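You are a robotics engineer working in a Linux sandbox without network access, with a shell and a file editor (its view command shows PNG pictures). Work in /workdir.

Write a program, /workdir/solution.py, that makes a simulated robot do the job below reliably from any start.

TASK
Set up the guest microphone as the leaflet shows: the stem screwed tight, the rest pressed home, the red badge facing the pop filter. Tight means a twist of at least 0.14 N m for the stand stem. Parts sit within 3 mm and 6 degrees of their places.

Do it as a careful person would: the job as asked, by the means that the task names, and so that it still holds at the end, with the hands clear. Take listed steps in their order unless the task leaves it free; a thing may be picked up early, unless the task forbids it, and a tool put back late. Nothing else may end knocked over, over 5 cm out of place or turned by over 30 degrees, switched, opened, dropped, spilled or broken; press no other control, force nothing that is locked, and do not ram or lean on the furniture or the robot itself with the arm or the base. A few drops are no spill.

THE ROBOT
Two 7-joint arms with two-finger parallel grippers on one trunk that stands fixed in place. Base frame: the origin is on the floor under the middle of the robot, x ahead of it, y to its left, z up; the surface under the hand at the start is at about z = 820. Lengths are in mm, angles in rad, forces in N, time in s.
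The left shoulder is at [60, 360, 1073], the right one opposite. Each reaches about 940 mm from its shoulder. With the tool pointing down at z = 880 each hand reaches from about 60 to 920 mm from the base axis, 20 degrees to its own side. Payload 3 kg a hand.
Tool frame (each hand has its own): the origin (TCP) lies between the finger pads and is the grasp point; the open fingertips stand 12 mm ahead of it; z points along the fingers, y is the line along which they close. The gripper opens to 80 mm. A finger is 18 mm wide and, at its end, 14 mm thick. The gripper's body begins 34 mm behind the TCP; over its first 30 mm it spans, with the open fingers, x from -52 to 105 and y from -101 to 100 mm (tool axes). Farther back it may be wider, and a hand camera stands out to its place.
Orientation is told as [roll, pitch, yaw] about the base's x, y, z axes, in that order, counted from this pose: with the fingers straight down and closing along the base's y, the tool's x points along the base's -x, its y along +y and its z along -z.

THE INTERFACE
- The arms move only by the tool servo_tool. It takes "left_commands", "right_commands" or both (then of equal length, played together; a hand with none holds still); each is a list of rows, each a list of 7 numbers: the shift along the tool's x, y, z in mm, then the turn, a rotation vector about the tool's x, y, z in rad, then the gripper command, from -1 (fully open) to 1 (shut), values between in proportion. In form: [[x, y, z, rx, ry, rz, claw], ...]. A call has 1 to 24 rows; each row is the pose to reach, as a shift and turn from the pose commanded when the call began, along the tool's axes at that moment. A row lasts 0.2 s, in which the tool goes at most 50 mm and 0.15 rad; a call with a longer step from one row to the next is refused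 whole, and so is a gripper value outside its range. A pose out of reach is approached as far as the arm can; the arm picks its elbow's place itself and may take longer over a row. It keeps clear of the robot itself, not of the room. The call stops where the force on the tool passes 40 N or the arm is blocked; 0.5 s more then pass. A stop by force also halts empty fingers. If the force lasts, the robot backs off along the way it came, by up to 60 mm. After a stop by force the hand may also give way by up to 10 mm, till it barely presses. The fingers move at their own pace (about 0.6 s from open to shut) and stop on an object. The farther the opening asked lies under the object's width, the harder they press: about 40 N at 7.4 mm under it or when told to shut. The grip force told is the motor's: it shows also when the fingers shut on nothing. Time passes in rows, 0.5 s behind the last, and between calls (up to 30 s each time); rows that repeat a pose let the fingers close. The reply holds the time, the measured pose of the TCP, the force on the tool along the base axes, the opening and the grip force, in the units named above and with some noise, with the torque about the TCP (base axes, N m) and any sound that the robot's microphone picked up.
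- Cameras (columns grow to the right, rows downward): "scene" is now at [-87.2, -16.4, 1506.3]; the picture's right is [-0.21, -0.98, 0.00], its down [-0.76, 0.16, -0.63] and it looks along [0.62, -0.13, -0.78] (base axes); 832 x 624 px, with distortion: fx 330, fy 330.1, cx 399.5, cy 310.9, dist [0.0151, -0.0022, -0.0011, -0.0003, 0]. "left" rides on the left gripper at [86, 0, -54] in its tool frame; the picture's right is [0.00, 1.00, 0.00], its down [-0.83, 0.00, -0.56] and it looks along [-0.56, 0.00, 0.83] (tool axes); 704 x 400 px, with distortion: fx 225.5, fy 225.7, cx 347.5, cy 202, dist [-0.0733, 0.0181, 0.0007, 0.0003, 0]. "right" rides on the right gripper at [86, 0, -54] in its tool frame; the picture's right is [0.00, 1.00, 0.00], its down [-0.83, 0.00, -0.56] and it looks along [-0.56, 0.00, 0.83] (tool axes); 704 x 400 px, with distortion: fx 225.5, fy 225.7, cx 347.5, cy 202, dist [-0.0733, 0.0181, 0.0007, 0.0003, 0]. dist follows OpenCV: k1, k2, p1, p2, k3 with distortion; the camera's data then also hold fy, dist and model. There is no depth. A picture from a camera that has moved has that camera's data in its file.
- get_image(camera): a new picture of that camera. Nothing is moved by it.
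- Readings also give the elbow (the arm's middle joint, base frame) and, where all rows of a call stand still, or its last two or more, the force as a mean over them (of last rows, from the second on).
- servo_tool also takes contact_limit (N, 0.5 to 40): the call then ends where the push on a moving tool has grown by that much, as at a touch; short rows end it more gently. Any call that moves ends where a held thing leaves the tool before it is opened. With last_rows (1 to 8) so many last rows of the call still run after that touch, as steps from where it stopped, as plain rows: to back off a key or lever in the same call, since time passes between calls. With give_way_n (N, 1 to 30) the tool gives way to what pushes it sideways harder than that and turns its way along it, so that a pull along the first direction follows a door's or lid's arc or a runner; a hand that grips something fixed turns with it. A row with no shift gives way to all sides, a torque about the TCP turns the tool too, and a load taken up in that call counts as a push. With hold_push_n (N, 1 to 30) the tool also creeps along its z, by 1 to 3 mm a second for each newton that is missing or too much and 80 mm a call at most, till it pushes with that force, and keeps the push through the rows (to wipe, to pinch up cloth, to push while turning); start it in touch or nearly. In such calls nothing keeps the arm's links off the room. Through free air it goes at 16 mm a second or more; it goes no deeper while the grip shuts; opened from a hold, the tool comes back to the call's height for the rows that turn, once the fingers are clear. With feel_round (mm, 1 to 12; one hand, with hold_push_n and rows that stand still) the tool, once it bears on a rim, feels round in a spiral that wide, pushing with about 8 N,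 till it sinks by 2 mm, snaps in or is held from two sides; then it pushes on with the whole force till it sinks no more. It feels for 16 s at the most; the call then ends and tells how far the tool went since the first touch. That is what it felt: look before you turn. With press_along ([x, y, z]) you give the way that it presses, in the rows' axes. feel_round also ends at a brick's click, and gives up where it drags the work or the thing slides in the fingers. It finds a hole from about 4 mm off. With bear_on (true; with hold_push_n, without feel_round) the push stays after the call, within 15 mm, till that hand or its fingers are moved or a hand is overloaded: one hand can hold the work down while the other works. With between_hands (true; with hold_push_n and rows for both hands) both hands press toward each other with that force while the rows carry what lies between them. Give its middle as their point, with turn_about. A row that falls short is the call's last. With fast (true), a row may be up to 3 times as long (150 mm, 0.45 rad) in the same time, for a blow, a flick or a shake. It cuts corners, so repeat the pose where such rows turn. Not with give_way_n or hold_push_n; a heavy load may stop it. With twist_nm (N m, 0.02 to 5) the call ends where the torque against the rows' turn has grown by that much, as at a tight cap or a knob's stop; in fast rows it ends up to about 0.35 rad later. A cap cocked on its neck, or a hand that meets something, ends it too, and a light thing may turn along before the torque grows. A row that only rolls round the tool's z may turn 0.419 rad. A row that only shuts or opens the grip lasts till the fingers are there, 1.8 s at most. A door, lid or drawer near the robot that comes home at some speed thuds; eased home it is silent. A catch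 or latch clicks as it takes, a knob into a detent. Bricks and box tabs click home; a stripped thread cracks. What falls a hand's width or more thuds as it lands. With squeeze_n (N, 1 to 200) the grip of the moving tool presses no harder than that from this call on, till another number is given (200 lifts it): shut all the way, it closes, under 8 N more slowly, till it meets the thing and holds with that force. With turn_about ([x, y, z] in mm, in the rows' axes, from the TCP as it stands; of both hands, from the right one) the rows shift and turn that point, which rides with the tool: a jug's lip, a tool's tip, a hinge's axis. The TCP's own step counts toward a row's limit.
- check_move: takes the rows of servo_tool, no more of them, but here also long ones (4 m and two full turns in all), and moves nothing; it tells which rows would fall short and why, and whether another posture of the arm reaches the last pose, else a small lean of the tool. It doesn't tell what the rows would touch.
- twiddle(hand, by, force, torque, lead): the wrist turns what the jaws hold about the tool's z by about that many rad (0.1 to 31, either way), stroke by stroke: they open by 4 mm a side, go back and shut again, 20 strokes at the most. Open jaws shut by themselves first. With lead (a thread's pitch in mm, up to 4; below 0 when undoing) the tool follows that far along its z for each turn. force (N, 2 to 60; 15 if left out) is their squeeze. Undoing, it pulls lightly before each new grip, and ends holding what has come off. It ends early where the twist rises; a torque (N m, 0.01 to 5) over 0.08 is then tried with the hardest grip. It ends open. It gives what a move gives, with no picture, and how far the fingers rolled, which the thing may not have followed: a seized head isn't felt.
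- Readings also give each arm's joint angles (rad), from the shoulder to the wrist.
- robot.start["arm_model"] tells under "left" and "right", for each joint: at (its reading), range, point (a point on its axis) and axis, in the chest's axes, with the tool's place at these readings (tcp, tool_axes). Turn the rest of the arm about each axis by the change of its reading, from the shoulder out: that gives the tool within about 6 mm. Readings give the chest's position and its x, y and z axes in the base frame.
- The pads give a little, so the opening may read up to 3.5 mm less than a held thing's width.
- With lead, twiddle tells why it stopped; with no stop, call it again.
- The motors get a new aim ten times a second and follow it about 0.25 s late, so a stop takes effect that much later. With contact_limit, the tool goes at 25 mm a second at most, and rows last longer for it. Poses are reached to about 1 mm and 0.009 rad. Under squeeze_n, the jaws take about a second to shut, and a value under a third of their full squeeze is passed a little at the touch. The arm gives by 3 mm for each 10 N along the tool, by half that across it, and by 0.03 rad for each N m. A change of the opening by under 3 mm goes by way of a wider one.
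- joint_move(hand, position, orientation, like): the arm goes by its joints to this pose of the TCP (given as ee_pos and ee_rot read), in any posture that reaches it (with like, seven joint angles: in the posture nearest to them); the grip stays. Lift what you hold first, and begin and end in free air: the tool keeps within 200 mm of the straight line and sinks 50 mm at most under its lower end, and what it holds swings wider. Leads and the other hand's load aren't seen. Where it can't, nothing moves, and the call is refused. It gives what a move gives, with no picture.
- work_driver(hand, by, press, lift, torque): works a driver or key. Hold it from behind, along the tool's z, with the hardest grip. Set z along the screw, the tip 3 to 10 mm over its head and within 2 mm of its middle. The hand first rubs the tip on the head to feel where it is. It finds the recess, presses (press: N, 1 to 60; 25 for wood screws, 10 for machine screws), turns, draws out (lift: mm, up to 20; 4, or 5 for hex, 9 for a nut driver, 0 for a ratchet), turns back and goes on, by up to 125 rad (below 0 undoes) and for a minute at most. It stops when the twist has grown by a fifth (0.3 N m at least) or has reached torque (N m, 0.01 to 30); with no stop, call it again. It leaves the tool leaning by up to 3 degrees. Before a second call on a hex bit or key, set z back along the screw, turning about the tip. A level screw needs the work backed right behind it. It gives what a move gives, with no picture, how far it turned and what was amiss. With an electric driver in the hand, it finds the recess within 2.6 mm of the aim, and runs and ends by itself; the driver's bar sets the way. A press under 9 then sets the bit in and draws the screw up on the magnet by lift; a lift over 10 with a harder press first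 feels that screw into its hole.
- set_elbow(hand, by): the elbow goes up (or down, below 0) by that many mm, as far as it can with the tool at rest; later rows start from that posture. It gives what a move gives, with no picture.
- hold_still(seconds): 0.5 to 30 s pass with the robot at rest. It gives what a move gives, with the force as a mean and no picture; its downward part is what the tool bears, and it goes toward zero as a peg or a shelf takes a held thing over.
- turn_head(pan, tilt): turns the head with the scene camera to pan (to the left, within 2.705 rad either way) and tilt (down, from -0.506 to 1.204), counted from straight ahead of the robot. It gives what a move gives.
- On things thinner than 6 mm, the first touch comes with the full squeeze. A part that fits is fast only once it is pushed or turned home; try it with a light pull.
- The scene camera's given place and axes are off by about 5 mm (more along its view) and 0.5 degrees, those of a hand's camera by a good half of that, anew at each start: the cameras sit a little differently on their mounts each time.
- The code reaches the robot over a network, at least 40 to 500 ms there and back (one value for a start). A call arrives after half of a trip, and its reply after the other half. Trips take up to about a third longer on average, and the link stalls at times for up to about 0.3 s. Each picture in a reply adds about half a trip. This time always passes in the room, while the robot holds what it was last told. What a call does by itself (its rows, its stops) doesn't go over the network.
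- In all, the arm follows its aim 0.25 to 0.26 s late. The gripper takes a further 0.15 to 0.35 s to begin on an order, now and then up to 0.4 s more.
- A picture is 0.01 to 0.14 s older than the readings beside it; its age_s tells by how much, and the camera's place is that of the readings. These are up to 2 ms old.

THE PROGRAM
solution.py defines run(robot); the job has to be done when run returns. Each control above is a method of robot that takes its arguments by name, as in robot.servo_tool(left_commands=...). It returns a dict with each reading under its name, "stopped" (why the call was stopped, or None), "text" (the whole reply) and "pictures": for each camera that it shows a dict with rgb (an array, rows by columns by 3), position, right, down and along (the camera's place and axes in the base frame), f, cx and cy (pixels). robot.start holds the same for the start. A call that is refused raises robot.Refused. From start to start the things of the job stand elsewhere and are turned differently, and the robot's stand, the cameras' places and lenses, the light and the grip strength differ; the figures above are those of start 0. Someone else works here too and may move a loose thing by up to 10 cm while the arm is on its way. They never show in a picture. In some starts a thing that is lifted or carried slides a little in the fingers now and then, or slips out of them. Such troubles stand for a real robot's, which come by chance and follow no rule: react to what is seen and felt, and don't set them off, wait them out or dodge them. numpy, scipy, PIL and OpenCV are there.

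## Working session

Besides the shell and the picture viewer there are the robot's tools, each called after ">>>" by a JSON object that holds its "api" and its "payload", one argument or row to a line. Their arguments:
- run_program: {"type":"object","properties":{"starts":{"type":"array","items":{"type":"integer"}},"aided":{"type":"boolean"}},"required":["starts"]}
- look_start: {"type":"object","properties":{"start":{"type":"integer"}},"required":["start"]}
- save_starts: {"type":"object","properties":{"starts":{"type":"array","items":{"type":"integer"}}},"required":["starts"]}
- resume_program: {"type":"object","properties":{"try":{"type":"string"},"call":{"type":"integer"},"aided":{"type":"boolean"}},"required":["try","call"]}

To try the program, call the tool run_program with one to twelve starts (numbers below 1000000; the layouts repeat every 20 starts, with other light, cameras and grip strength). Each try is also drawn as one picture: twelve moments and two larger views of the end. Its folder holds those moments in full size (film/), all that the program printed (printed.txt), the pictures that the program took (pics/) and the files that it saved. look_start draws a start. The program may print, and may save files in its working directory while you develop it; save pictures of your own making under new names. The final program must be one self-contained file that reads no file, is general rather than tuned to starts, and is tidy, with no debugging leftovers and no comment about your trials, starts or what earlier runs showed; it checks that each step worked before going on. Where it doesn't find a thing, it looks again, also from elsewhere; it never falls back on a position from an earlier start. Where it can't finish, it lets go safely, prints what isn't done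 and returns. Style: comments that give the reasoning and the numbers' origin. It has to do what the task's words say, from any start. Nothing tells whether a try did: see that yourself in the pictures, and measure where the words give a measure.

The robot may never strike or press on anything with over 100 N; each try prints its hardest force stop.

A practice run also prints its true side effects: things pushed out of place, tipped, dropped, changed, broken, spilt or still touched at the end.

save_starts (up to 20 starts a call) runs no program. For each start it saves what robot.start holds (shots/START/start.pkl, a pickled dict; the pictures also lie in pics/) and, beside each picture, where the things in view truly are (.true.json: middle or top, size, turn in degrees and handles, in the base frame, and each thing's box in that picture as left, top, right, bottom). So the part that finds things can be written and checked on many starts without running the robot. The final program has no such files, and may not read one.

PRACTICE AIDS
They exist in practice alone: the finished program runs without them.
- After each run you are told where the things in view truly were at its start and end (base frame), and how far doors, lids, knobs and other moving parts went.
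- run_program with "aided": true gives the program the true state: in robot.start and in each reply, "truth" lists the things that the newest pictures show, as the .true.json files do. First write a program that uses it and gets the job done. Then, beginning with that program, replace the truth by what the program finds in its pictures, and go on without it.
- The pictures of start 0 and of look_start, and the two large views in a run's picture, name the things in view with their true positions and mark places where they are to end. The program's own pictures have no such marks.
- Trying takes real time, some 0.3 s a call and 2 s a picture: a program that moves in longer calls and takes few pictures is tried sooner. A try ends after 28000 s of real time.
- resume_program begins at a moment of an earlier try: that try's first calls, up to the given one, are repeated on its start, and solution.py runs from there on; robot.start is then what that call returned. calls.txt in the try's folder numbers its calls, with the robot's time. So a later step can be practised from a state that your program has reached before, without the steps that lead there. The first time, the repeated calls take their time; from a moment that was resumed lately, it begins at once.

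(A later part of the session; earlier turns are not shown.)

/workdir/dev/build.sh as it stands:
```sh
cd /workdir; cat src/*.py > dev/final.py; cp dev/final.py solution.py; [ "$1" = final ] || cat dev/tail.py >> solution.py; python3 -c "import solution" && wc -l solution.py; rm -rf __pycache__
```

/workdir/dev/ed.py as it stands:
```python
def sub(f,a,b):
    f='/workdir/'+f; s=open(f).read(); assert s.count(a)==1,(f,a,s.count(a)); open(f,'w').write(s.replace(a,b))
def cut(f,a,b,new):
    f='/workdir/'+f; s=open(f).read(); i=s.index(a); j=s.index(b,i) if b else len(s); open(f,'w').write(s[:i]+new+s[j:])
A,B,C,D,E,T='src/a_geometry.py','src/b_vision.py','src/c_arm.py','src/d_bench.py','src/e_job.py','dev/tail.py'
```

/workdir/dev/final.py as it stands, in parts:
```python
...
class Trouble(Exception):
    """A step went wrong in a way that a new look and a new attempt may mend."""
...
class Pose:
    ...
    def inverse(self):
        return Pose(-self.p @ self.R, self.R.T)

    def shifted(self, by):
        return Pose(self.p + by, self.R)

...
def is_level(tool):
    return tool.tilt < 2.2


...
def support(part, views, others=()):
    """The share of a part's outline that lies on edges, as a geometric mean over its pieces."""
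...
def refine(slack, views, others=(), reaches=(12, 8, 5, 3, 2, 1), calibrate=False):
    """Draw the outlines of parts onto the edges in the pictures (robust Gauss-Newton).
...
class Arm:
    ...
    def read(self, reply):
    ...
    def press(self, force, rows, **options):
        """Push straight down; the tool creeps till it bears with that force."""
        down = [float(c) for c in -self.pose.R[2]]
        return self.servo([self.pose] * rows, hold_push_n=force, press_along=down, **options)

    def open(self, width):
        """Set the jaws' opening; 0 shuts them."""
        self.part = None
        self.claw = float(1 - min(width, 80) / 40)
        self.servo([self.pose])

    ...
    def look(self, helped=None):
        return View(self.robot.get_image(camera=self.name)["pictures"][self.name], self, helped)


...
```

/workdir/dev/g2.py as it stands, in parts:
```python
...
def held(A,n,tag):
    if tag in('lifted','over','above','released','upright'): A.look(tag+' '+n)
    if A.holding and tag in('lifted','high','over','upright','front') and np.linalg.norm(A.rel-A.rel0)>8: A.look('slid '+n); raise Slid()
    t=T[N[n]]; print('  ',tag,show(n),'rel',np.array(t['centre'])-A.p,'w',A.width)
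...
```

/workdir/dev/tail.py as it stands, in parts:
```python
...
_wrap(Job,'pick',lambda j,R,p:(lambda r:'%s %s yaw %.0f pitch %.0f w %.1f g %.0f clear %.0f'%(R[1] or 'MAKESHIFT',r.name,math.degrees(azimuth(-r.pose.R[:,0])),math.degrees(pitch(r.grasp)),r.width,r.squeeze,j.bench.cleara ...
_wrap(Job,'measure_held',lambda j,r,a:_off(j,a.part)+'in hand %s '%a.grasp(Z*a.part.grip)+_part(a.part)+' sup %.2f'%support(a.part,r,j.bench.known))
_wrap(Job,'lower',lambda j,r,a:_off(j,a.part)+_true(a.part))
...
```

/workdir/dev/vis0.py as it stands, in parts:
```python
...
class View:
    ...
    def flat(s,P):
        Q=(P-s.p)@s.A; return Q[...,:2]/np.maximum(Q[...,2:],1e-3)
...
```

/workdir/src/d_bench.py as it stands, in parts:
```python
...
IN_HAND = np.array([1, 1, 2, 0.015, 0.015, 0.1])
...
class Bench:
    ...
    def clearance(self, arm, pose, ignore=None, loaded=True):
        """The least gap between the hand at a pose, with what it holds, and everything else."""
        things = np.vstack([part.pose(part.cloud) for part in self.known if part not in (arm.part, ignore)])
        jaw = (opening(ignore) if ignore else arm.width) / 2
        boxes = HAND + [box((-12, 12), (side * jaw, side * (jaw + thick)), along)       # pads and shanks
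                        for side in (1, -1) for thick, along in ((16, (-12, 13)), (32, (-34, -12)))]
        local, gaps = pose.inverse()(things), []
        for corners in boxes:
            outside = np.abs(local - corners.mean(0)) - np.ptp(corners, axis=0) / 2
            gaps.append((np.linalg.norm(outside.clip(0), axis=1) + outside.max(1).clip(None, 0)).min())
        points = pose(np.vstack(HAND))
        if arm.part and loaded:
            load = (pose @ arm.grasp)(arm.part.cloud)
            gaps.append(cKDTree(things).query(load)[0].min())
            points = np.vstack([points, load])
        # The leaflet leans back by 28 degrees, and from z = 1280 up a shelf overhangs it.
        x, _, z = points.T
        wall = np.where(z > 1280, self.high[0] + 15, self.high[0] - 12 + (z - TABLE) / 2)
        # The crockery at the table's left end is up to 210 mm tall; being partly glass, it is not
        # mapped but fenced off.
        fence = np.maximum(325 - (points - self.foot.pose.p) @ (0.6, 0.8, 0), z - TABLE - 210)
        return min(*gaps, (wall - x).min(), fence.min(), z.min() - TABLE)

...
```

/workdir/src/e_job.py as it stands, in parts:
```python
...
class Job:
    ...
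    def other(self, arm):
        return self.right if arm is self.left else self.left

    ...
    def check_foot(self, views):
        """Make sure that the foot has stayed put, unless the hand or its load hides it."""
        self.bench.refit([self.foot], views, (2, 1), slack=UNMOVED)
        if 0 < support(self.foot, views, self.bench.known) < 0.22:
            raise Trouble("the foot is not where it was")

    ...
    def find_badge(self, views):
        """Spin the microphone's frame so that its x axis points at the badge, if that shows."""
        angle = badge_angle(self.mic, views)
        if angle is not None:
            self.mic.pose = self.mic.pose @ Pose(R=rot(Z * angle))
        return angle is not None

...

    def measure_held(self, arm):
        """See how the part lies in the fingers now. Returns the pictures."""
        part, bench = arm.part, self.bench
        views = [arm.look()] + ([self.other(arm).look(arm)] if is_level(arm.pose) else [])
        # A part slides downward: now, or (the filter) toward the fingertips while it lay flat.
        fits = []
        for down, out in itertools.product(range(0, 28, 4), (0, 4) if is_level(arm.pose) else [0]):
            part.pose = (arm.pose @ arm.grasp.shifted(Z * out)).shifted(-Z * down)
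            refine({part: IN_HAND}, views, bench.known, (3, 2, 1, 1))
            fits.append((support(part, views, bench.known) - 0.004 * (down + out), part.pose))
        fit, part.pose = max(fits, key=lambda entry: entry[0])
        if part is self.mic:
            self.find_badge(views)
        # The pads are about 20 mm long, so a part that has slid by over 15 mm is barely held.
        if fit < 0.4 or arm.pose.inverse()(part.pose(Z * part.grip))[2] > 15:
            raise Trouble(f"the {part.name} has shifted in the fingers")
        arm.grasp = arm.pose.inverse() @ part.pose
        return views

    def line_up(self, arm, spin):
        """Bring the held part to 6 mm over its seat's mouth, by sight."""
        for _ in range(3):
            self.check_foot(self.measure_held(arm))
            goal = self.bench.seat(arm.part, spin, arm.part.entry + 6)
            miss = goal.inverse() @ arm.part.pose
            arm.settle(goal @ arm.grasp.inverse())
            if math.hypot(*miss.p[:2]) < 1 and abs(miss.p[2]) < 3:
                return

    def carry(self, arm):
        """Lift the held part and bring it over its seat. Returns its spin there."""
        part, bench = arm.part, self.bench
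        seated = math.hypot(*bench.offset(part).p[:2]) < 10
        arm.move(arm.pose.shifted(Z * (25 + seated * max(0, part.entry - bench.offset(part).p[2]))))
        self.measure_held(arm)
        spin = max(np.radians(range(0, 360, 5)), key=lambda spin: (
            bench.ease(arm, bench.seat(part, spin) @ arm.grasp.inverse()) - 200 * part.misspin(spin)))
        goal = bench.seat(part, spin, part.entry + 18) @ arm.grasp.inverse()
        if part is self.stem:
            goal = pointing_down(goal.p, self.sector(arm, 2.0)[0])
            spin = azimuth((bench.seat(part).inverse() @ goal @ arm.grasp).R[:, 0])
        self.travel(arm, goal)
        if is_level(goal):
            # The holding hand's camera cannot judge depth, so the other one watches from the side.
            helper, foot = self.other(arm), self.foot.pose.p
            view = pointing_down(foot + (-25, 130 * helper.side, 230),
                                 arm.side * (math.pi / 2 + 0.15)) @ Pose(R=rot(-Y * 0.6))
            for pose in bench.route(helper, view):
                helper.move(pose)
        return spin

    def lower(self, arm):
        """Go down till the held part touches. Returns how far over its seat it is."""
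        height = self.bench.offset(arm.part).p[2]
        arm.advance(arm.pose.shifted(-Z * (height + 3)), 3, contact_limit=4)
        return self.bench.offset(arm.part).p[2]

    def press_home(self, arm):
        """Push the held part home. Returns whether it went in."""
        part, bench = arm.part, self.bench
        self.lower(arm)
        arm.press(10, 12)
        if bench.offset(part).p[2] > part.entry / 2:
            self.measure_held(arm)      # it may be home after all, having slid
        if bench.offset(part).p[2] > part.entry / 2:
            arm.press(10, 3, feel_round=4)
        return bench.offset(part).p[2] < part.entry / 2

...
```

```bash
cd /workdir; tail -32 runs/031_start51/trace.txt | cut -c1-215 | grep -v "set_elb"; grep -B7 -A2 feel_ro runs/029_start22/trace.txt | cut -c1-215
```

```text
 689.5   measure_held left #360 L91 off [  73.4 -255.7    0.6] tilt 89.6 spin 170.9 in hand [-0.1 -0.1  8.7] pop filter at [494.6 193.5 851.4] tilt 89.6 spin -8.0 T[494 193 851] y-89 t90 sup 0.67
 701.4  carry left #365 L91 
 701.4  measure_held left #367 L93 off [ 0.3 -1.  34.8] tilt 0.3 spin -179.3 in hand [ 0.2 -0.1  8.3] pop filter at [463.6 -63.7 989. ] tilt 0.3 spin 0.5 T[464 -63 989] y-90 t0 sup 0.83
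 705.2  measure_held left #372 L95 off [ 1.7  0.6 26.6] tilt 0.5 spin 179.9 in hand [0.1 0.1 6.9] pop filter at [462.4 -64.8 980.7] tilt 0.5 spin -0.2 T[464 -65 981] y-91 t0 sup 0.82
 708.7  measure_held left #377 L97 off [ 2.6  0.6 26.4] tilt 0.7 spin 179.9 in hand [0.1 0.2 5. ] pop filter at [461.9 -65.3 980.6] tilt 0.7 spin -0.2 T[464 -65 980] y-91 t0 sup 0.76
 713.8    #381 servo_t l contact=4 [457.6, -64.5, 917.9] y12 w 12.7 | stopped in row 4 (left hand): touch
 713.8   lower left #381 L97 off [ 0.8  0.2 20. ] tilt 0.2 spin 179.8 T[465 -65 974] y-91 t1
 716.8   measure_held left #384 L99 off [ 0.7  0.5 19.8] tilt 0.2 spin 180.0 in hand [0.1 0.2 5. ] pop filter at [462.8 -65.3 974. ] tilt 0.2 spin -0.1 T[465 -65 974] y-91 t1 sup 0.75
 727.6   #385 servo_t l hold_pu=10 feel_ro=4 [454.3, -64.3, 896.8] y-67 w 12.9 | the left tool went since the first touch: [-3.6, 0.5, -21.0] heard: snap stopped in row 3 (left hand): it sank and bears again, or is 
 727.6  press_home left #385 L99 True off [ 4.5  0.7 -1.2] tilt 1.1 spin 179.4 T[463 -64 954] y-81 t1
 747.8  inspect pop filter #395 L101 False off [ 0.   0.  -0.3] tilt 0.0 spin -170.1 T[464 -65 954] y-81 t0 foot T[520 -65 845] y-90 t0
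 779.1  survey  #414 L107 edges -152 132 cams [ 87.4   2.1 -50.5] [ 90.4   0.2 -60.8]
          foot at [519.5 -64.8 845.1] tilt 0.0 spin 180.0 T[520 -65 845] y-90 t0
          pop filter at [463.6 -64.8 954.7] tilt 0.0 spin -170.8 T[464 -65 954] y-81 t0
 798.6   track pop filter  #421 L108 pop filter at [463.6 -64.8 954.7] tilt 0.0 spin -170.8 T[464 -65 954] y-81 t0 sup 0.49 pres 1.00
 803.8   track pop filter  #426 L109 pop filter at [463.6 -64.8 954.7] tilt 0.0 spin -170.8 T[464 -65 954] y-81 t0 sup 0.61 pres 0.96
 806.6  pick pop filter #428 L109 True left yaw -120 pitch 0 w 12.6 g 23 clear 16
 807.6   #429 servo_t l  [455.9, -65.6, 943.8] y-125 w 12.6 | heard: pop
 807.6   measure_held left #431 L111 off [ 1.2  0.1 45.1] tilt 0.8 spin 8.2 in hand [-0.5  0.1  7.1] pop filter at [463.7 -64.3 999.3] tilt 0.8 spin -171.8 T[463 -64 999] y-81 t0 sup 0.74
 813.0  carry left #433 L111 
 813.0  measure_held left #435 L113 off [-0.7 -0.2 37.4] tilt 0.9 spin 1.3 in hand [-0.2 -0.1  7.6] pop filter at [462.8 -64.9 991.6] tilt 0.9 spin -178.7 T[463 -65 992] y-89 t1 sup 0.82
 816.8  measure_held left #440 L115 off [-1.   0.3 25.7] tilt 0.4 spin -0.0 in hand [-0.1 -0.1  8.2] pop filter at [464.  -64.7 979.9] tilt 0.3 spin 179.9 T[464 -65 980] y-90 t0 sup 0.81
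 820.3  measure_held left #445 L117 off [ 3.   0.3 26.3] tilt 0.9 spin -0.0 in hand [-0.2  0.1  6.7] pop filter at [462.2 -64.5 980.5] tilt 1.0 spin 179.9 T[463 -64 980] y-90 t1 sup 0.80
 825.3    #449 servo_t l contact=4 [456.4, -65.4, 917.9] y142 w 12.6 | stopped in row 4 (left hand): touch
 825.3   lower left #449 L117 off [ 0.4  0.9 19.5] tilt 0.1 spin -0.0 T[464 -66 974] y-90 t0
 828.4   measure_held left #452 L119 off [ 1.7  0.6 11.1] tilt 0.5 spin -0.0 in hand [-0.1  0.1  6.4] pop filter at [462.6 -65.7 965.3] tilt 0.5 spin 179.9 T[464 -66 965] y-91 t0 sup 0.76
 831.8   #453 servo_t l hold_pu=10 feel_ro=4 [455.5, -64.7, 898.4] y-21 w 12.6 | the left tool went since the first touch: [-0.3, 0.5, -0.8] heard: snap stopped in row 3 (left hand): it sank and bears again, or is h
 831.8  press_home left #453 L119 True off [1.6 0.2 0.2] tilt 0.1 spin 0.1 T[464 -65 954] y-90 t0
 850.4  inspect pop filter #463 L121 True off [-0.   0.  -0.4] tilt 0.0 spin -0.1 T[464 -65 954] y-90 t0 foot T[520 -65 845] y-90 t0
 597.1  pick pop filter #274 L68 True left yaw 179 pitch 0 w 12.7 g 31 clear 49
 609.8  carry left #279 L68 
 609.8  measure_held left #281 L70 off [-1.1  0.6 40.9] tilt 1.5 spin -172.9 in hand [ 0.9 -0.   7.2] pop filter at [667.6 -64.6 994.9] tilt 1.5 spin 7.3 T[672 -64 993] y-95 t4
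 614.3  measure_held left #286 L72 off [ 0.6  0.6 25.1] tilt 2.2 spin 168.4 in hand [-0.1 -0.1  9.8] pop filter at [667.5 -66.7 979.1] tilt 2.3 spin -11.4 T[667 -66 979] y-102 t3
 620.3    #290 servo_t l contact=4 [653.2, -65.6, 917.9] y3 w 12.7 | stopped in row 4 (left hand): touch
 620.3   lower left #290 L72 off [ 1.3 -0.4 20.3] tilt 0.2 spin -180.0 T[663 -65 974] y-91 t1
 623.6   measure_held left #293 L74 off [ 2.5 -0.4 20.2] tilt 0.5 spin 179.8 in hand [-0.  -0.1  8.8] pop filter at [662.6 -64.4 974.3] tilt 0.6 spin 0.0 T[662 -64 974] y-91 t0
 630.4   #294 servo_t l hold_pu=10 feel_ro=4 [655.6, -65.7, 898.0] y3 w 12.7 | the left tool went since the first touch: [2.3, -0.5, -20.0] heard: snap stopped in row 3 (left hand): it sank and bears again, or is he
 630.4  press_home left #294 L74 True off [-0.8 -0.1  0.6] tilt 0.6 spin 179.8 T[665 -65 954] y-91 t0
 651.2  inspect pop filter #305 L76 True off [-0.  -0.  -0.3] tilt 0.0 spin 178.2 T[665 -65 954] y-91 t0 foot T[721 -65 845] y-90 t0
```

```bash
cd /workdir; python3 - <<'E'
exec(open('dev/ed.py').read())
cut(E,'''    def measure_held(self, arm):''','''    def line_up''','''    def measure_held(self, arm):
        """See how the part lies in the fingers now. Returns the pictures if they show that."""
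        part, bench = arm.part, self.bench
        views = [arm.look()] + ([self.other(arm).look(arm)] if is_level(arm.pose) else [])
        # A part slides downward: now, or (the filter) toward the fingertips while it lay flat.
        fits = []
        for down, out in itertools.product(range(-4, 28, 4), (0, 4) if is_level(arm.pose) else [0]):
            part.pose = (arm.pose @ arm.grasp.shifted(Z * out)).shifted(-Z * down)
            refine({part: IN_HAND}, views, bench.known, (3, 2, 1, 1))
            fits.append((support(part, views, bench.known) - 0.004 * (abs(down) + out), part.pose))
        fit, part.pose = max(fits, key=lambda entry: entry[0])
        if fit < 0.4:
            part.pose = arm.pose @ arm.grasp
            return None
        if part is self.mic:
            self.find_badge(views)
        arm.grasp = arm.pose.inverse() @ part.pose
        # The pads are about 20 mm long, so a part that has slid by over 16 mm is barely held.
        if arm.grasp(Z * part.grip)[2] > 16:
            raise Trouble(f"the {part.name} has slid in the fingers")
        return views

''')
sub(E,'''            self.check_foot(self.measure_held(arm))
''','''            views = self.measure_held(arm)
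            if not views:
                raise Trouble(f"the {arm.part.name} has shifted in the fingers")
            self.check_foot(views)
''')
sub(E,"part.entry + 18) @ arm.grasp","part.entry + 30) @ arm.grasp")
sub(E,'''        self.lower(arm)
        if feel:
            arm.press(8, 3, feel_round=4)
''','''        # On the stud's rim it stands 11 mm over its seat, on the thread 7 mm. Turning mostly
        # brings it off the rim; feeling round is the second choice, since it may drag the foot.
        if self.lower(arm) > 9.5 and feel:
            arm.press(8, 3, feel_round=4)
''')
sub(D,'''            gaps.append(cKDTree(things).query(load)[0].min())
''','''            # It may slide down by about 12 mm on the way.
            gaps.append(cKDTree(things).query(np.vstack([load, load - 12 * Z]))[0].min())
''')
sub(T,"' sup %.2f'%support(a.part,r,j.bench.known))","(' sup %.2f'%support(a.part,r,j.bench.known) if r else ' UNSEEN'))")
E
sh dev/build.sh; printf "stem,10,70\nmicrophone,10,80\nfoam hood,10,60\npop filter,0,70" > dev/drop.txt
```

```text
1421 solution.py
```

>>> {"api": "run_program", "payload": {
  "starts": [40,43,44,45,49,55],
  "aided": true
}}

```text
start 40: the program ran to its end; ended at 428 s after 220 calls; force stops 0; side effects: none; picture: runs/032_start40/film.png
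truly, at the start (base frame, mm): guest microphone middle [403.0, -289.0, 884.0], turned -73.0 degrees; stand stem middle [358.0, -223.0, 855.0], turned -69.0 degrees; shock mount middle [526.0, -36.0, 845.0], turned -77.0 degrees; foam hood middle [414.0, -388.0, 851.0], turned 108.0 degrees; pop filter middle [462.0, 80.0, 827.0], turned -90.0 degrees; water jug middle [630.0, 230.0, 925.0], turned -90.0 degrees; teaspoon middle [420.0, 220.0, 827.0], turned -5.0 degrees; leaflet middle [698.0, -130.0, 953.0], turned -91.0 degrees; microphone foot middle [470.0, -165.0, 845.0], turned -90.0 degrees; spray bottle trigger middle [222.0, -645.0, 1045.0], turned to -0.0 degrees (shut 0.0, open 20.0); mug middle [430.0, 320.0, 867.0], turned 180.0 degrees; tumbler middle [700.0, 0.0, 1368.0], turned -90.0 degrees; tumbler middle [700.0, 100.0, 1368.0], turned -90.0 degrees; mug middle [315.0, -660.0, 867.0], turned 110.0 degrees; succulent middle [710.0, -230.0, 1374.0], turned -90.0 degrees; spray bottle middle [185.0, -645.0, 955.0], turned -180.0 degrees
truly, at the end (base frame, mm): guest microphone middle [403.0, -289.0, 884.0], turned -73.0 degrees; stand stem middle [393.0, -210.0, 838.0], turned 117.0 degrees; shock mount middle [526.0, -36.0, 845.0], turned -77.0 degrees; foam hood middle [414.0, -388.0, 851.0], turned 108.0 degrees; pop filter middle [462.0, 80.0, 827.0], turned -90.0 degrees; mug middle [430.0, 320.0, 867.0], turned 180.0 degrees; spray bottle trigger middle [222.0, -645.0, 1045.0], turned to -0.0 degrees (shut 0.0, open 20.0); teaspoon middle [420.0, 220.0, 827.0], turned -5.0 degrees; kettle switch middle [563.0, 513.0, 858.0], turned to 0.0 degrees (shut 0.0, open 14.0); water jug middle [630.0, 230.0, 925.0], turned -90.0 degrees; microphone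 foot middle [470.0, -165.0, 845.0], turned -90.0 degrees; mug middle [685.0, 455.0, 1369.0], turned -110.0 degrees; spray bottle middle [185.0, -645.0, 955.0], turned -180.0 degrees; kettle middle [660.0, 537.0, 934.0], turned -90.0 degrees; mug middle [315.0, -660.0, 867.0], turned 110.0 degrees; succulent middle [710.0, -230.0, 1374.0], turned -90.0 degrees
truly, parts that move: spray bottle trigger turns from 0 (shut) to 20 (open) degrees: -0 at the start, -0 to -0 on the way, -0 at the end; kettle lid turns from 0 (shut) to 82 (open) degrees: -0 at the start, -0 to -0 on the way, -0 at the end; kettle switch turns from 0 (shut) to 14 (open) degrees: 0 at the start, 0 to 0 on the way, 0 at the end; cards drawer slides from 0 (shut) to 300 (open) mm: 0 at the start, 0 to 0 on the way, 0 at the end; cleaning drawer slides from 0 (shut) to 300 (open) mm: 0 at the start, 0 to 0 on the way, 0 at the end; on air switch turns from 0 (shut) to 24 (open) degrees: -0 at the start, -0 to -0 on the way, -0 at the end
Trying again: the stem is not firmly in the fingers.
Trying again: the hands have no room at the stem.
Trying again: the hands have no room at the stem.
Trying again: the hands have no room at the stem.
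Trying again: the hands have no room at the stem.
Trying again: the hands have no room at the stem.
Trying again: the hands have no room at the stem.
Trying again: the hands have no room at the stem.
Trying again: the hands have no room at the stem.
Trying again: the hands have no room at the stem.
Trying again: the hands have no room at the stem.
Trying again: the hands have no room at the stem.
Not fitted: stem, shock mount, microphone, foam hood, pop filter.

start 43: the program ran to its end; ended at 796 s after 451 calls; force stops 0; side effects: none; picture: runs/032_start43/film.png
truly, at the start (base frame, mm): guest microphone middle [410.0, -200.0, 884.0], turned 90.0 degrees; stand stem middle [455.0, 51.0, 855.0], turned -125.0 degrees; shock mount middle [555.0, 67.0, 845.0], turned -85.0 degrees; foam hood middle [540.0, -240.0, 851.0], turned 121.0 degrees; pop filter middle [459.0, 175.0, 827.0], turned -86.0 degrees; tumbler middle [700.0, 100.0, 1368.0], turned -90.0 degrees; succulent middle [710.0, -130.0, 1374.0], turned -90.0 degrees; water jug middle [630.0, 330.0, 925.0], turned -90.0 degrees; teaspoon middle [420.0, 320.0, 827.0], turned -5.0 degrees; microphone foot middle [470.0, -65.0, 845.0], turned -90.0 degrees; leaflet middle [702.0, -42.0, 953.0], turned -90.0 degrees; spray bottle trigger middle [222.0, -545.0, 1045.0], turned to -0.0 degrees (shut 0.0, open 20.0); mug middle [430.0, 420.0, 867.0], turned 180.0 degrees; mug middle [730.0, 370.0, 1369.0], turned 140.0 degrees; mug middle [315.0, -560.0, 867.0], turned 110.0 degrees
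truly, at the end (base frame, mm): guest microphone middle [469.0, -64.0, 988.0], turned -91.0 degrees; stand stem middle [469.0, -65.0, 882.0], turned -140.0 degrees; shock mount middle [469.0, -65.0, 929.0], turned -85.0 degrees; foam hood middle [377.0, -205.0, 851.0], turned -52.0 degrees; pop filter middle [459.0, 175.0, 827.0], turned -86.0 degrees; microphone foot middle [469.0, -65.0, 845.0], turned -90.0 degrees; mug middle [430.0, 420.0, 867.0], turned 180.0 degrees; cards drawer middle [463.0, -36.0, 691.0], slid to 0.0 (shut 0.0, open 300.0); teaspoon middle [420.0, 320.0, 827.0], turned -5.0 degrees; water jug middle [630.0, 330.0, 925.0], turned -90.0 degrees; mug middle [315.0, -560.0, 867.0], turned 110.0 degrees; spray bottle middle [185.0, -545.0, 955.0], turned 180.0 degrees; leaflet middle [702.0, -42.0, 953.0], turned -90.0 degrees; kettle switch middle [564.0, 612.0, 858.0], turned to 0.0 degrees (shut 0.0, open 14.0); mug middle [730.0, 370.0, 1369.0], turned 140.0 degrees; mug middle [685.0, 555.0, 1369.0], turned -110.0 degrees
truly, parts that move: spray bottle trigger turns from 0 (shut) to 20 (open) degrees: -0 at the start, -0 to -0 on the way, -0 at the end; kettle switch turns from 0 (shut) to 14 (open) degrees: 0 at the start, 0 to 0 on the way, 0 at the end; kettle lid turns from 0 (shut) to 82 (open) degrees: -0 at the start, -0 to -0 on the way, -0 at the end; cards drawer slides from 0 (shut) to 300 (open) mm: 0 at the start, 0 to 0 on the way, 0 at the end; on air switch turns from 0 (shut) to 24 (open) degrees: -0 at the start, -0 to -0 on the way, -0 at the end; cleaning drawer slides from 0 (shut) to 300 (open) mm: 0 at the start, 0 to 0 on the way, 0 at the end
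Trying again: the stem is not firmly in the fingers.
Trying again: the microphone is not firmly in the fingers.
Trying again: the foam hood is not where it was.
Trying again: the foam hood is not firmly in the fingers.
Trying again: the left hand was stopped on its way.
Trying again: the right hand was stopped on its way.
Trying again: the right hand was stopped on its way.
dev stop

start 44: the program ran to its end; ended at 829 s after 393 calls; force stops 0; side effects: none; picture: runs/032_start44/film.png
truly, at the start (base frame, mm): guest microphone middle [669.0, -214.0, 884.0], turned 99.0 degrees; stand stem middle [552.0, 78.0, 855.0], turned -49.0 degrees; shock mount middle [636.0, 71.0, 845.0], turned 98.0 degrees; foam hood middle [546.0, -193.0, 851.0], turned -27.0 degrees; pop filter middle [598.0, 183.0, 827.0], turned -89.0 degrees; teaspoon middle [570.0, 320.0, 827.0], turned -5.0 degrees; mug middle [580.0, 420.0, 867.0], turned 180.0 degrees; spray bottle trigger middle [372.0, -545.0, 1045.0], turned to -0.0 degrees (shut 0.0, open 20.0); microphone foot middle [620.0, -65.0, 845.0], turned -90.0 degrees; water jug middle [780.0, 330.0, 925.0], turned -90.0 degrees; succulent middle [860.0, -130.0, 1374.0], turned -90.0 degrees; leaflet middle [847.0, -68.0, 953.0], turned -89.0 degrees; mug middle [465.0, -560.0, 867.0], turned 110.0 degrees; spray bottle middle [335.0, -545.0, 955.0], turned 180.0 degrees; script sheet middle [605.0, -620.0, 820.0], its own corners [[519.0, -715.0, 820.0], [665.0, -733.0, 821.0], [691.0, -525.0, 820.0], [544.0, -507.0, 820.0]], 100% lying open
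truly, at the end (base frame, mm): guest microphone middle [727.0, -248.0, 841.0], turned -175.0 degrees; stand stem middle [618.0, -66.0, 882.0], turned 5.0 degrees; shock mount middle [618.0, -66.0, 929.0], turned 74.0 degrees; foam hood middle [546.0, -193.0, 851.0], turned -27.0 degrees; pop filter middle [598.0, 183.0, 827.0], turned -89.0 degrees; spray bottle trigger middle [372.0, -545.0, 1045.0], turned to -0.0 degrees (shut 0.0, open 20.0); spray bottle middle [335.0, -545.0, 955.0], turned 180.0 degrees; mug middle [580.0, 420.0, 867.0], turned 180.0 degrees; mug middle [465.0, -560.0, 867.0], turned 110.0 degrees; teaspoon middle [570.0, 320.0, 827.0], turned -5.0 degrees; tumbler middle [330.0, -635.0, 866.0], turned -90.0 degrees; coaster middle [455.0, -675.0, 823.0], turned -73.0 degrees
truly, parts that move: spray bottle trigger turns from 0 (shut) to 20 (open) degrees: -0 at the start, -0 to -0 on the way, -0 at the end; cards drawer slides from 0 (shut) to 300 (open) mm: 0 at the start, 0 to 0 on the way, 0 at the end; on air switch turns from 0 (shut) to 24 (open) degrees: -0 at the start, -0 to -0 on the way, -0 at the end; cleaning drawer slides from 0 (shut) to 300 (open) mm: 0 at the start, 0 to 0 on the way, 0 at the end
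Trying again: the stem is not firmly in the fingers.
Trying again: the microphone is not firmly in the fingers.
Trying again: the hands have no room at the microphone.
Trying again: the hands have no room at the microphone.
Trying again: the hands have no room at the microphone.
Trying again: the hands have no room at the microphone.
Trying again: the hands have no room at the microphone.
Trying again: the hands have no room at the microphone.
Trying again: the hands have no room at the microphone.
Trying again: the hands have no room at the microphone.
Trying again: the hands have no room at the microphone.
Trying again: the hands have no room at the microphone.
Trying again: the hands have no room at the microphone.
Not fitted: microphone, foam hood, pop filter.

start 45: the program ran to its end; ended at 1021 s after 597 calls; force stops 0; side effects: none; picture: runs/032_start45/film.png
truly, at the start (base frame, mm): guest microphone middle [424.0, 59.0, 884.0], turned -172.0 degrees; stand stem middle [409.0, -73.0, 855.0], turned 70.0 degrees; shock mount middle [518.0, 66.0, 845.0], turned -102.0 degrees; foam hood middle [569.0, -185.0, 851.0], turned -86.0 degrees; pop filter middle [523.0, 171.0, 827.0], turned -86.0 degrees; teaspoon middle [470.0, 320.0, 827.0], turned -5.0 degrees; mug middle [480.0, 420.0, 867.0], turned 180.0 degrees; water jug middle [680.0, 330.0, 925.0], turned -90.0 degrees; microphone foot middle [520.0, -65.0, 845.0], turned -90.0 degrees; succulent middle [760.0, -130.0, 1374.0], turned -90.0 degrees; spray bottle trigger middle [272.0, -545.0, 1045.0], turned to -0.0 degrees (shut 0.0, open 20.0); tumbler middle [750.0, 200.0, 1368.0], turned -90.0 degrees; tumbler middle [750.0, 100.0, 1368.0], turned -90.0 degrees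; leaflet middle [744.0, 10.0, 953.0], turned -90.0 degrees; mug middle [780.0, 370.0, 1369.0], turned 140.0 degrees; mug middle [365.0, -560.0, 867.0], turned 110.0 degrees
truly, at the end (base frame, mm): guest microphone middle [520.0, -66.0, 988.0], turned -92.0 degrees; stand stem middle [520.0, -66.0, 882.0], turned 146.0 degrees; shock mount middle [520.0, -66.0, 929.0], turned -74.0 degrees; foam hood middle [520.0, -66.0, 1034.0], turned -50.0 degrees; pop filter middle [464.0, -65.0, 954.0], turned -91.0 degrees; spray bottle trigger middle [272.0, -545.0, 1045.0], turned to -0.0 degrees (shut 0.0, open 20.0); mug middle [480.0, 420.0, 867.0], turned 180.0 degrees; spray bottle middle [235.0, -545.0, 955.0], turned 180.0 degrees; mug middle [365.0, -560.0, 867.0], turned 110.0 degrees; teaspoon middle [470.0, 320.0, 827.0], turned -5.0 degrees; water jug middle [680.0, 330.0, 925.0], turned -90.0 degrees; tumbler middle [230.0, -635.0, 866.0], turned -90.0 degrees; script sheet middle [505.0, -620.0, 820.0], its own corners [[419.0, -715.0, 820.0], [565.0, -733.0, 821.0], [591.0, -525.0, 820.0], [444.0, -507.0, 820.0]], 100% lying open; coaster middle [355.0, -675.0, 823.0], turned -73.0 degrees; kettle switch middle [614.0, 612.0, 858.0], turned to 0.0 degrees (shut 0.0, open 14.0)
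truly, parts that move: spray bottle trigger turns from 0 (shut) to 20 (open) degrees: -0 at the start, -0 to -0 on the way, -0 at the end; kettle switch turns from 0 (shut) to 14 (open) degrees: 0 at the start, 0 to 0 on the way, 0 at the end; kettle lid turns from 0 (shut) to 82 (open) degrees: -0 at the start, -0 to -0 on the way, -0 at the end; cards drawer slides from 0 (shut) to 300 (open) mm: 0 at the start, 0 to 0 on the way, 0 at the end; on air switch turns from 0 (shut) to 24 (open) degrees: -0 at the start, -0 to -0 on the way, -0 at the end; cleaning drawer slides from 0 (shut) to 300 (open) mm: 0 at the start, 0 to 0 on the way, 0 at the end; stationery drawer slides from 0 (shut) to 300 (open) mm: 0 at the start, 0 to 0 on the way, 0 at the end
Trying again: the stem is not firmly in the fingers.
Trying again: the shock mount is not firmly in the fingers.
Trying again: the shock mount is not firmly in the fingers.
Trying again: the microphone has slid in the fingers.
Trying again: the microphone is not firmly in the fingers.
Trying again: the microphone has shifted in the fingers.
Trying again: the foam hood is not firmly in the fingers.
Trying again: the pop filter is not firmly in the fingers.
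The microphone is set up.

start 49: the program ran to its end; ended at 522 s after 222 calls; force stops 0; side effects: none; picture: runs/032_start49/film.png
truly, at the start (base frame, mm): guest microphone middle [504.0, -203.0, 884.0], turned 150.0 degrees; stand stem middle [526.0, 44.0, 855.0], turned 20.0 degrees; shock mount middle [599.0, 65.0, 845.0], turned -91.0 degrees; foam hood middle [610.0, -229.0, 851.0], turned -92.0 degrees; pop filter middle [584.0, 186.0, 827.0], turned -90.0 degrees; water jug middle [730.0, 330.0, 925.0], turned -90.0 degrees; teaspoon middle [520.0, 320.0, 827.0], turned -5.0 degrees; mug middle [530.0, 420.0, 867.0], turned 180.0 degrees; spray bottle trigger middle [322.0, -545.0, 1045.0], turned to -0.0 degrees (shut 0.0, open 20.0); microphone foot middle [570.0, -65.0, 845.0], turned -90.0 degrees; tumbler middle [800.0, 200.0, 1368.0], turned -90.0 degrees; tumbler middle [800.0, 100.0, 1368.0], turned -90.0 degrees; succulent middle [810.0, -130.0, 1374.0], turned -90.0 degrees; leaflet middle [800.0, -102.0, 953.0], turned -89.0 degrees; kettle base plug middle [908.0, 480.0, 980.0], turned -90.0 degrees; mug middle [830.0, 370.0, 1369.0], turned 140.0 degrees
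truly, at the end (base frame, mm): guest microphone middle [504.0, -203.0, 884.0], turned 150.0 degrees; stand stem middle [535.0, 37.0, 833.0], turned 17.0 degrees; shock mount middle [599.0, 65.0, 845.0], turned -91.0 degrees; foam hood middle [610.0, -229.0, 851.0], turned -92.0 degrees; pop filter middle [584.0, 186.0, 827.0], turned -90.0 degrees; spray bottle trigger middle [322.0, -545.0, 1045.0], turned to -0.0 degrees (shut 0.0, open 20.0); spray bottle middle [285.0, -545.0, 955.0], turned -180.0 degrees; mug middle [530.0, 420.0, 867.0], turned 180.0 degrees; mug middle [415.0, -560.0, 867.0], turned 110.0 degrees; teaspoon middle [520.0, 320.0, 827.0], turned -5.0 degrees; tumbler middle [280.0, -635.0, 866.0], turned -90.0 degrees; water jug middle [730.0, 330.0, 925.0], turned -90.0 degrees; coaster middle [405.0, -675.0, 823.0], turned -73.0 degrees; script sheet middle [555.0, -620.0, 820.0], its own corners [[469.0, -715.0, 820.0], [616.0, -733.0, 821.0], [641.0, -525.0, 820.0], [494.0, -507.0, 820.0]], 100% lying open
truly, parts that move: spray bottle trigger turns from 0 (shut) to 20 (open) degrees: -0 at the start, -0 to -0 on the way, -0 at the end; cards drawer slides from 0 (shut) to 300 (open) mm: 0 at the start, 0 to 0 on the way, 0 at the end; on air switch turns from 0 (shut) to 24 (open) degrees: -0 at the start, -0 to -0 on the way, -0 at the end; cleaning drawer slides from 0 (shut) to 300 (open) mm: 0 at the start, 0 to 0 on the way, 0 at the end
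Trying again: the stem is not firmly in the fingers.
Trying again: the hands have no room at the stem.
Trying again: the hands have no room at the stem.
Trying again: the hands have no room at the stem.
Trying again: the hands have no room at the stem.
Trying again: the hands have no room at the stem.
Trying again: the hands have no room at the stem.
Trying again: the hands have no room at the stem.
Trying again: the hands have no room at the stem.
Trying again: the hands have no room at the stem.
Trying again: the hands have no room at the stem.
Trying again: the hands have no room at the stem.
Not fitted: stem, shock mount, microphone, foam hood, pop filter.

start 55: the program ran to its end; ended at 417 s after 224 calls; force stops 0; side effects: none; picture: runs/032_start55/film.png
truly, at the start (base frame, mm): guest microphone middle [381.0, -197.0, 884.0], turned 99.0 degrees; stand stem middle [316.0, 70.0, 855.0], turned -66.0 degrees; shock mount middle [405.0, 60.0, 845.0], turned -80.0 degrees; foam hood middle [483.0, -279.0, 851.0], turned -123.0 degrees; pop filter middle [426.0, 169.0, 827.0], turned -94.0 degrees; tumbler middle [650.0, 100.0, 1368.0], turned -90.0 degrees; tumbler middle [650.0, 200.0, 1368.0], turned -90.0 degrees; water jug middle [580.0, 330.0, 925.0], turned -90.0 degrees; leaflet middle [649.0, -65.0, 953.0], turned -90.0 degrees; teaspoon middle [370.0, 320.0, 827.0], turned -5.0 degrees; microphone foot middle [420.0, -65.0, 845.0], turned -90.0 degrees; succulent middle [660.0, -130.0, 1374.0], turned -90.0 degrees; mug middle [680.0, 370.0, 1369.0], turned 140.0 degrees; mug middle [380.0, 420.0, 867.0], turned 180.0 degrees; script sheet middle [405.0, -620.0, 820.0], its own corners [[319.0, -715.0, 820.0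], [465.0, -733.0, 821.0], [491.0, -525.0, 820.0], [344.0, -507.0, 820.0]], 100% lying open; mug middle [265.0, -560.0, 867.0], turned 110.0 degrees
truly, at the end (base frame, mm): guest microphone middle [381.0, -197.0, 884.0], turned 99.0 degrees; stand stem middle [357.0, 12.0, 836.0], turned 27.0 degrees; shock mount middle [405.0, 60.0, 845.0], turned -80.0 degrees; foam hood middle [483.0, -279.0, 851.0], turned -123.0 degrees; pop filter middle [426.0, 169.0, 827.0], turned -94.0 degrees; spray bottle trigger middle [172.0, -545.0, 1045.0], turned to -0.0 degrees (shut 0.0, open 20.0); mug middle [380.0, 420.0, 867.0], turned 180.0 degrees; water jug middle [580.0, 330.0, 925.0], turned -90.0 degrees; teaspoon middle [370.0, 320.0, 827.0], turned -5.0 degrees; mug middle [265.0, -560.0, 867.0], turned 110.0 degrees; spray bottle middle [135.0, -545.0, 955.0], turned 180.0 degrees; mug middle [680.0, 370.0, 1369.0], turned 140.0 degrees; kettle lid middle [611.0, 664.0, 1035.0], turned to -0.0 degrees (shut 0.0, open 82.0); on air switch middle [758.0, -415.0, 1120.0], turned to -0.0 degrees (shut 0.0, open 24.0); tumbler middle [650.0, 200.0, 1368.0], turned -90.0 degrees; mug middle [635.0, 555.0, 1369.0], turned -110.0 degrees
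truly, parts that move: kettle lid turns from 0 (shut) to 82 (open) degrees: -0 at the start, -0 to -0 on the way, -0 at the end; kettle switch turns from 0 (shut) to 14 (open) degrees: 0 at the start, 0 to 0 on the way, 0 at the end; spray bottle trigger turns from 0 (shut) to 20 (open) degrees: -0 at the start, -0 to -0 on the way, -0 at the end; on air switch turns from 0 (shut) to 24 (open) degrees: -0 at the start, -0 to -0 on the way, -0 at the end; cards drawer slides from 0 (shut) to 300 (open) mm: 0 at the start, 0 to 0 on the way, 0 at the end; cleaning drawer slides from 0 (shut) to 300 (open) mm: 0 at the start, 0 to 0 on the way, 0 at the end
Trying again: the stem is not firmly in the fingers.
Trying again: the hands have no room at the stem.
Trying again: the hands have no room at the stem.
Trying again: the hands have no room at the stem.
Trying again: the hands have no room at the stem.
Trying again: the hands have no room at the stem.
Trying again: the hands have no room at the stem.
Trying again: the hands have no room at the stem.
Trying again: the hands have no room at the stem.
Trying again: the hands have no room at the stem.
Trying again: the hands have no room at the stem.
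Trying again: the hands have no room at the stem.
Not fitted: stem, shock mount, microphone, foam hood, pop filter.
```

```bash
cd /workdir; for f in runs/0{29,30,31,32}_*/trace.txt; do grep -H "TROUBLE.*\(firmly\|slid\|shifted\)\|INJECT\| pick " $f | awk -v f=$f 'BEGIN{p=""} / pick /{p=$2;inj=0} /INJECT/{inj=1} /TROUBLE/{ if(!inj){ t=$2; $1="";$2="";$3="";$4=""; printf "%s dt=%.1f %s\n", substr(f,6,11), t-p, $0}; inj=0}'; done | cut -c1-150; grep -h "INJECT\|TROUBLE\|MAKESH\|put_down" runs/032_start4[35]/trace.txt | cut -c1-150
```

```text
029_start28 dt=0.8     pop filter is not firmly in the fingers | pop filter T[394 190 830] y-96 t92
030_start32 dt=4.1     microphone has shifted in the fingers | microphone T[501 -114 1012] y-108 t21
031_start48 dt=0.9     stem has shifted in the fingers | stem T[347 -170 880] y120 t0
031_start48 dt=0.9     foam hood is not firmly in the fingers | foam hood T[421 -208 876] y98 t0
031_start51 dt=0.9     shock mount is not firmly in the fingers | shock mount T[602 58 846] y-83 t4
031_start51 dt=5.6     foam hood has shifted in the fingers | foam hood T[518 -69 1087] y35 t1
032_start45 dt=0.8     shock mount is not firmly in the fingers | shock mount T[518 64 846] y-105 t1
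032_start45 dt=0.7     shock mount is not firmly in the fingers | shock mount T[519 65 852] y-107 t2
032_start45 dt=0.7     microphone has slid in the fingers | microphone T[424 59 884] y-171 t0
032_start45 dt=3.0     microphone is not firmly in the fingers | microphone T[422 63 884] y-165 t0
  49.5   INJECT stem 59 T[462 -6 911] y-80 t0
  52.3   TROUBLE the stem is not firmly in the fingers | stem T[462 -5 872] y-78 t1
 424.1   INJECT microphone 72 T[442 -128 1047] y-2 t1
 427.4   TROUBLE the microphone is not firmly in the fingers | microphone T[399 -210 841] y-23 t87
 475.8  pick microphone #243 L58 MAKESHIFT right yaw 66 pitch 20 w 35.2 g 24 clear 24
 491.6  put_down right #252 L58 [324.4  90.1 939.4]
 618.8    TROUBLE the foam hood is not where it was | foam hood T[502 -284 851] y119 t0
 669.0   INJECT foam hood 16 T[471 -81 1115] y128 t0
 672.4   TROUBLE the foam hood is not firmly in the fingers | foam hood T[484 -164 854] y-122 t139
 722.0   TROUBLE the left hand was stopped on its way | 
 766.1  pick foam hood #422 L105 MAKESHIFT right yaw 100 pitch 50 w 54.4 g 24 clear 31
 778.4  put_down right #429 L105 [ 337.3 -194.6  918.4]
 787.4   TROUBLE the right hand was stopped on its way | 
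 796.3   TROUBLE the right hand was stopped on its way | 
  45.5   INJECT stem 23 T[496 -67 940] y83 t0
  48.7   TROUBLE the stem is not firmly in the fingers | stem T[484 -68 875] y78 t30
 337.4   TROUBLE the shock mount is not firmly in the fingers | shock mount T[518 64 846] y-105 t1
 388.3   TROUBLE the shock mount is not firmly in the fingers | shock mount T[519 65 852] y-107 t2
 503.6    TROUBLE the microphone has slid in the fingers | microphone T[424 59 884] y-171 t0
 563.6   TROUBLE the microphone is not firmly in the fingers | microphone T[422 63 884] y-165 t0
 620.7   INJECT microphone 22 T[508 -49 1048] y-101 t0
 624.8  TROUBLE the microphone has shifted in the fingers | microphone T[518 -64 1018] y-94 t3
 759.5   INJECT foam hood 29 T[532 -92 1112] y-75 t1
 762.6   TROUBLE the foam hood is not firmly in the fingers | foam hood T[608 -248 851] y-60 t0
 888.6   INJECT pop filter 10 T[463 -53 1005] y-90 t0
 891.5   TROUBLE the pop filter is not firmly in the fingers | pop filter T[463 -53 935] y-96 t10
```

```bash
cd /workdir; awk '$1>700 && $1<730' runs/032_start43/all.txt | cut -c1-330 | tail -7; echo; awk '$1>765' runs/032_start43/all.txt | cut -c1-300 | head -16; grep -A1 "survey" runs/032_start43/trace.txt | tail -2 | cut -c1-100;  grep "foam hood at" runs/032_start43/trace.txt | tail -4 | cut -c1-170
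```

```text
 711.1 #392 servo_tool left  [380.4, 383.0, 1140.2] [-0.  0.  0.] [-0.3 -0.8  0.2  2.6  0.1  1.3 -0.2] [-89.8, 294.9, 1354.4] 76.0 0.1 [-0.8, -0.1, -0.2] 
 714.0 #393 servo_tool right  [382.3, -380.2, 1139.7] [-0. -0.  0.] [ 0.2 -0.8 -0.2  2.6 -0.1  1.3  0.1] [-96.5, -404.1, 1355.8] 80.1 0.2 [0.6, -0.6, -0.1] 
 718.8 #394 servo_tool left  [440.3, -19.0, 1100.7] [  -8.   15. -159.] [ 0.4 -0.   0.5  2.  -0.3  1.2 -1.8] [102.8, 301.0, 1389.8] 76.0 0.0 [-0.3, 0.0, -0.1] 
 721.2 #395 servo_tool left  [470.0, -182.5, 1088.9] [-24.  -2. 136.] [ 0.6  0.6  0.6  1.3 -0.7  1.6 -2.7] [220.3, 193.0, 1298.5] 76.0 0.1 [3.0, 4.8, -0.8] left hand out of reach, approached as far as the arm can: row 9 (row 9: the arm would meet the other arm; short by 9.0 mm and 0.052 rad)
 722.0 #396 servo_tool left  [469.7, -183.7, 1087.1] [-24.  -2. 136.] [ 0.6  0.6  0.6  1.3 -0.7  1.6 -2.7] [221.7, 187.5, 1300.7] 76.0 0.1 [2.5, 2.4, -0.9] left hand out of reach, approached as far as the arm can: row 1 (row 1: the arm would meet the other arm; short by 30.0 mm and 0.017 rad)
 726.7 #397 servo_tool left  [402.9, 204.7, 1120.7] [  7.   3. -69.] [ 0.1 -0.6  0.4  2.5  0.1  1.2 -0.9] [-66.5, 341.5, 1373.1] 76.0 0.1 [0.0, 0.5, -0.1] 
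 729.1 #398 servo_tool left  [378.8, 378.4, 1142.5] [ 0. -0.  0.] [-0.3 -0.8  0.2  2.6  0.2  1.3 -0.2] [-90.2, 288.3, 1350.3] 76.0 0.1 [-0.3, 0.1, 0.7] 

 766.1 #422 servo_tool right  [486.4, -174.5, 866.1] [  1.  -0. 100.] [ 0.6  0.1 -0.2  2.5  0.1  0.5 -1.4] [172.2, -300.6, 1375.9] 54.4 24.1 [-0.6, -0.3, 0.3] 
 766.9 #423 servo_tool right  [487.6, -175.5, 892.2] [  1.  -0. 100.] [ 0.6  0.1 -0.2  2.5  0.   0.6 -1.4] [155.3, -313.6, 1381.2] 54.4 23.5 [-0.1, 0.6, 0.2] 
 769.2 #424 servo_tool right  [487.3, -174.9, 1030.6] [  1.  -0. 100.] [ 0.6 -0.2 -0.2  2.4 -0.   1.  -1.3] [86.6, -358.3, 1396.2] 54.4 23.6 [0.1, 0.8, -0.3] 
 771.8 #425 servo_tool right  [376.6, -203.8, 1021.7] [  0.  40. 163.] [ 0.5 -0.7  0.1  3.  -0.9  0.6 -1.5] [-72.6, -430.1, 1360.5] 54.4 24.3 [0.2, 0.5, -0.4] 
 773.2 #426 servo_tool right  [380.4, -204.1, 880.4] [ -1.  40. 162.] [ 0.2 -0.2  0.3  2.9 -1.8  0.4 -0.6] [76.8, -331.5, 1397.8] 54.4 24.2 [-1.2, 0.4, -0.4] 
 775.1 #427 servo_tool right contact=3 [377.1, -205.5, 867.3] [ -0.  40. 163.] [ 0.2 -0.1  0.3  2.9 -1.8  0.5 -0.6] [89.2, -327.2, 1395.2] 54.4 23.9 [-0.1, -0.3, 0.6] stopped in row 6 (right hand): touch
 776.3 #428 servo_tool right  [377.4, -205.6, 867.2] [  0.  40. 163.] [ 0.2 -0.1  0.3  2.9 -1.8  0.5 -0.6] [89.2, -327.2, 1395.2] 76.6 0.0 [-0.2, 0.5, -0.1] 
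 778.4 #429 servo_tool right  [337.3, -194.6, 918.4] [  0.  40. 163.] [ 1.  -0.5 -0.3  3.  -1.5  0.7 -0.9] [42.2, -439.4, 1389.1] 76.6 0.0 [-0.4, -0.2, -0.6] 
 779.2 #430 servo_tool left  [380.2, 380.1, 1144.2] [ 0. -0.  0.] [-0.5 -0.8  0.3  2.6  0.2  1.4 -0.3] [-84.7, 257.0, 1348.3] 80.3 0.0 [0.8, -0.1, -0.3] 
 780.0 #431 servo_tool right  [337.8, -194.8, 919.2] [ -0.  40. 163.] [ 1.1 -0.5 -0.4  3.  -1.5  0.7 -0.9] [50.9, -451.1, 1385.3] 76.6 0.1 [1.3, -0.1, 0.0] right hand out of reach, approached as far as the arm can: row 1 (row 1: the arm would meet the robot's body; short by 12.0 mm and 0.122 rad)
 780.9 #432 servo_tool right  [337.9, -195.0, 920.3] [ -1.  40. 162.] [ 1.1 -0.5 -0.5  3.  -1.5  0.8 -0.9] [52.4, -456.6, 1382.3] 76.6 0.0 [0.1, -0.8, 0.0] right hand out of reach, approached as far as the arm can: row 1 (row 1: the arm would meet the robot's body; short by 13.0 mm and 0.122 rad)
 781.7 #433 servo_tool right  [337.8, -195.0, 920.2] [ -1.  40. 162.] [ 1.1 -0.5 -0.5  3.  -1.5  0.8 -0.9] [55.8, -460.4, 1384.4] 76.6 0.0 [-0.1, 0.1, 0.0] right hand out of reach, approached as far as the arm can: row 1 (row 1: the arm would meet the robot's body; short by 13.0 mm and 0.14 rad)
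 782.5 #434 servo_tool right  [337.8, -194.9, 920.2] [ -1.  40. 162.] [ 1.1 -0.5 -0.5  3.  -1.5  0.8 -0.9] [55.8, -460.4, 1384.4] 76.6 0.0 [0.5, -0.4, 0.2] right hand out of reach, approached as far as the arm can: row 1 (row 1: the arm would meet the robot's body; short by 13.0 mm and 0.14 rad)
 783.4 #435 servo_tool right  [337.8, -194.9, 920.2] [ -1.  40. 162.] [ 1.1 -0.5 -0.5  3.  -1.5  0.8 -0.9] [55.8, -460.4, 1384.4] 76.6 0.0 [-0.4, -0.6, -0.3] right hand out of reach, approached as far as the arm can: row 1 (row 1: the arm would meet the robot's body; short by 15.0 mm and 0.14 rad)
 784.2 #436 servo_tool right  [337.8, -195.0, 920.2] [ -1.  40. 162.] [ 1.1 -0.5 -0.5  3.  -1.5  0.8 -0.9] [55.8, -460.4, 1384.4] 76.6 0.1 [-0.1, 0.0, -0.3] right hand out of reach, approached as far as the arm can: row 1 (row 1: the arm would meet the robot's body; short by 14.0 mm and 0.14 rad)
 785.0 #437 servo_tool right  [337.8, -195.0, 920.2] [ -1.  40. 162.] [ 1.1 -0.5 -0.5  3.  -1.5  0.8 -0.9] [55.8, -460.4, 1384.4] 76.6 0.2 [0.2, -0.9, 0.3] right hand out of reach, approached as far as the arm can: row 1 (row 1: the arm would meet the robot's body; short by 14.0 mm and 0.14 rad)
 750.8  survey  #413 L103 edges -151 137 cams [ 87.3  -2.4 -53.2] [ 86.   -2.3 -59. ]
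          foot at [469.2 -65.  845.1] tilt 0.1 spin 179.7 T[469 -65 845] y-90 t0
          foam hood at [ 485.3 -168.7  859.2] tilt 40.9 spin -95.2 T[484 -164 854] y-122 t139
          foam hood at [ 485.1 -169.5  860.3] tilt 40.5 spin -95.2 T[484 -164 854] y-122 t139
 758.0   track foam hood  #416 L104 foam hood at [ 485.3 -169.6  860.8] tilt 40.1 spin -94.7 T[484 -164 854] y-122 t139 sup 0.91 pres 0.90
 763.3   track foam hood  #420 L105 foam hood at [ 485.5 -169.8  860.4] tilt 40.3 spin -94.5 T[484 -164 854] y-122 t139 sup 0.87 pres 0.98
```

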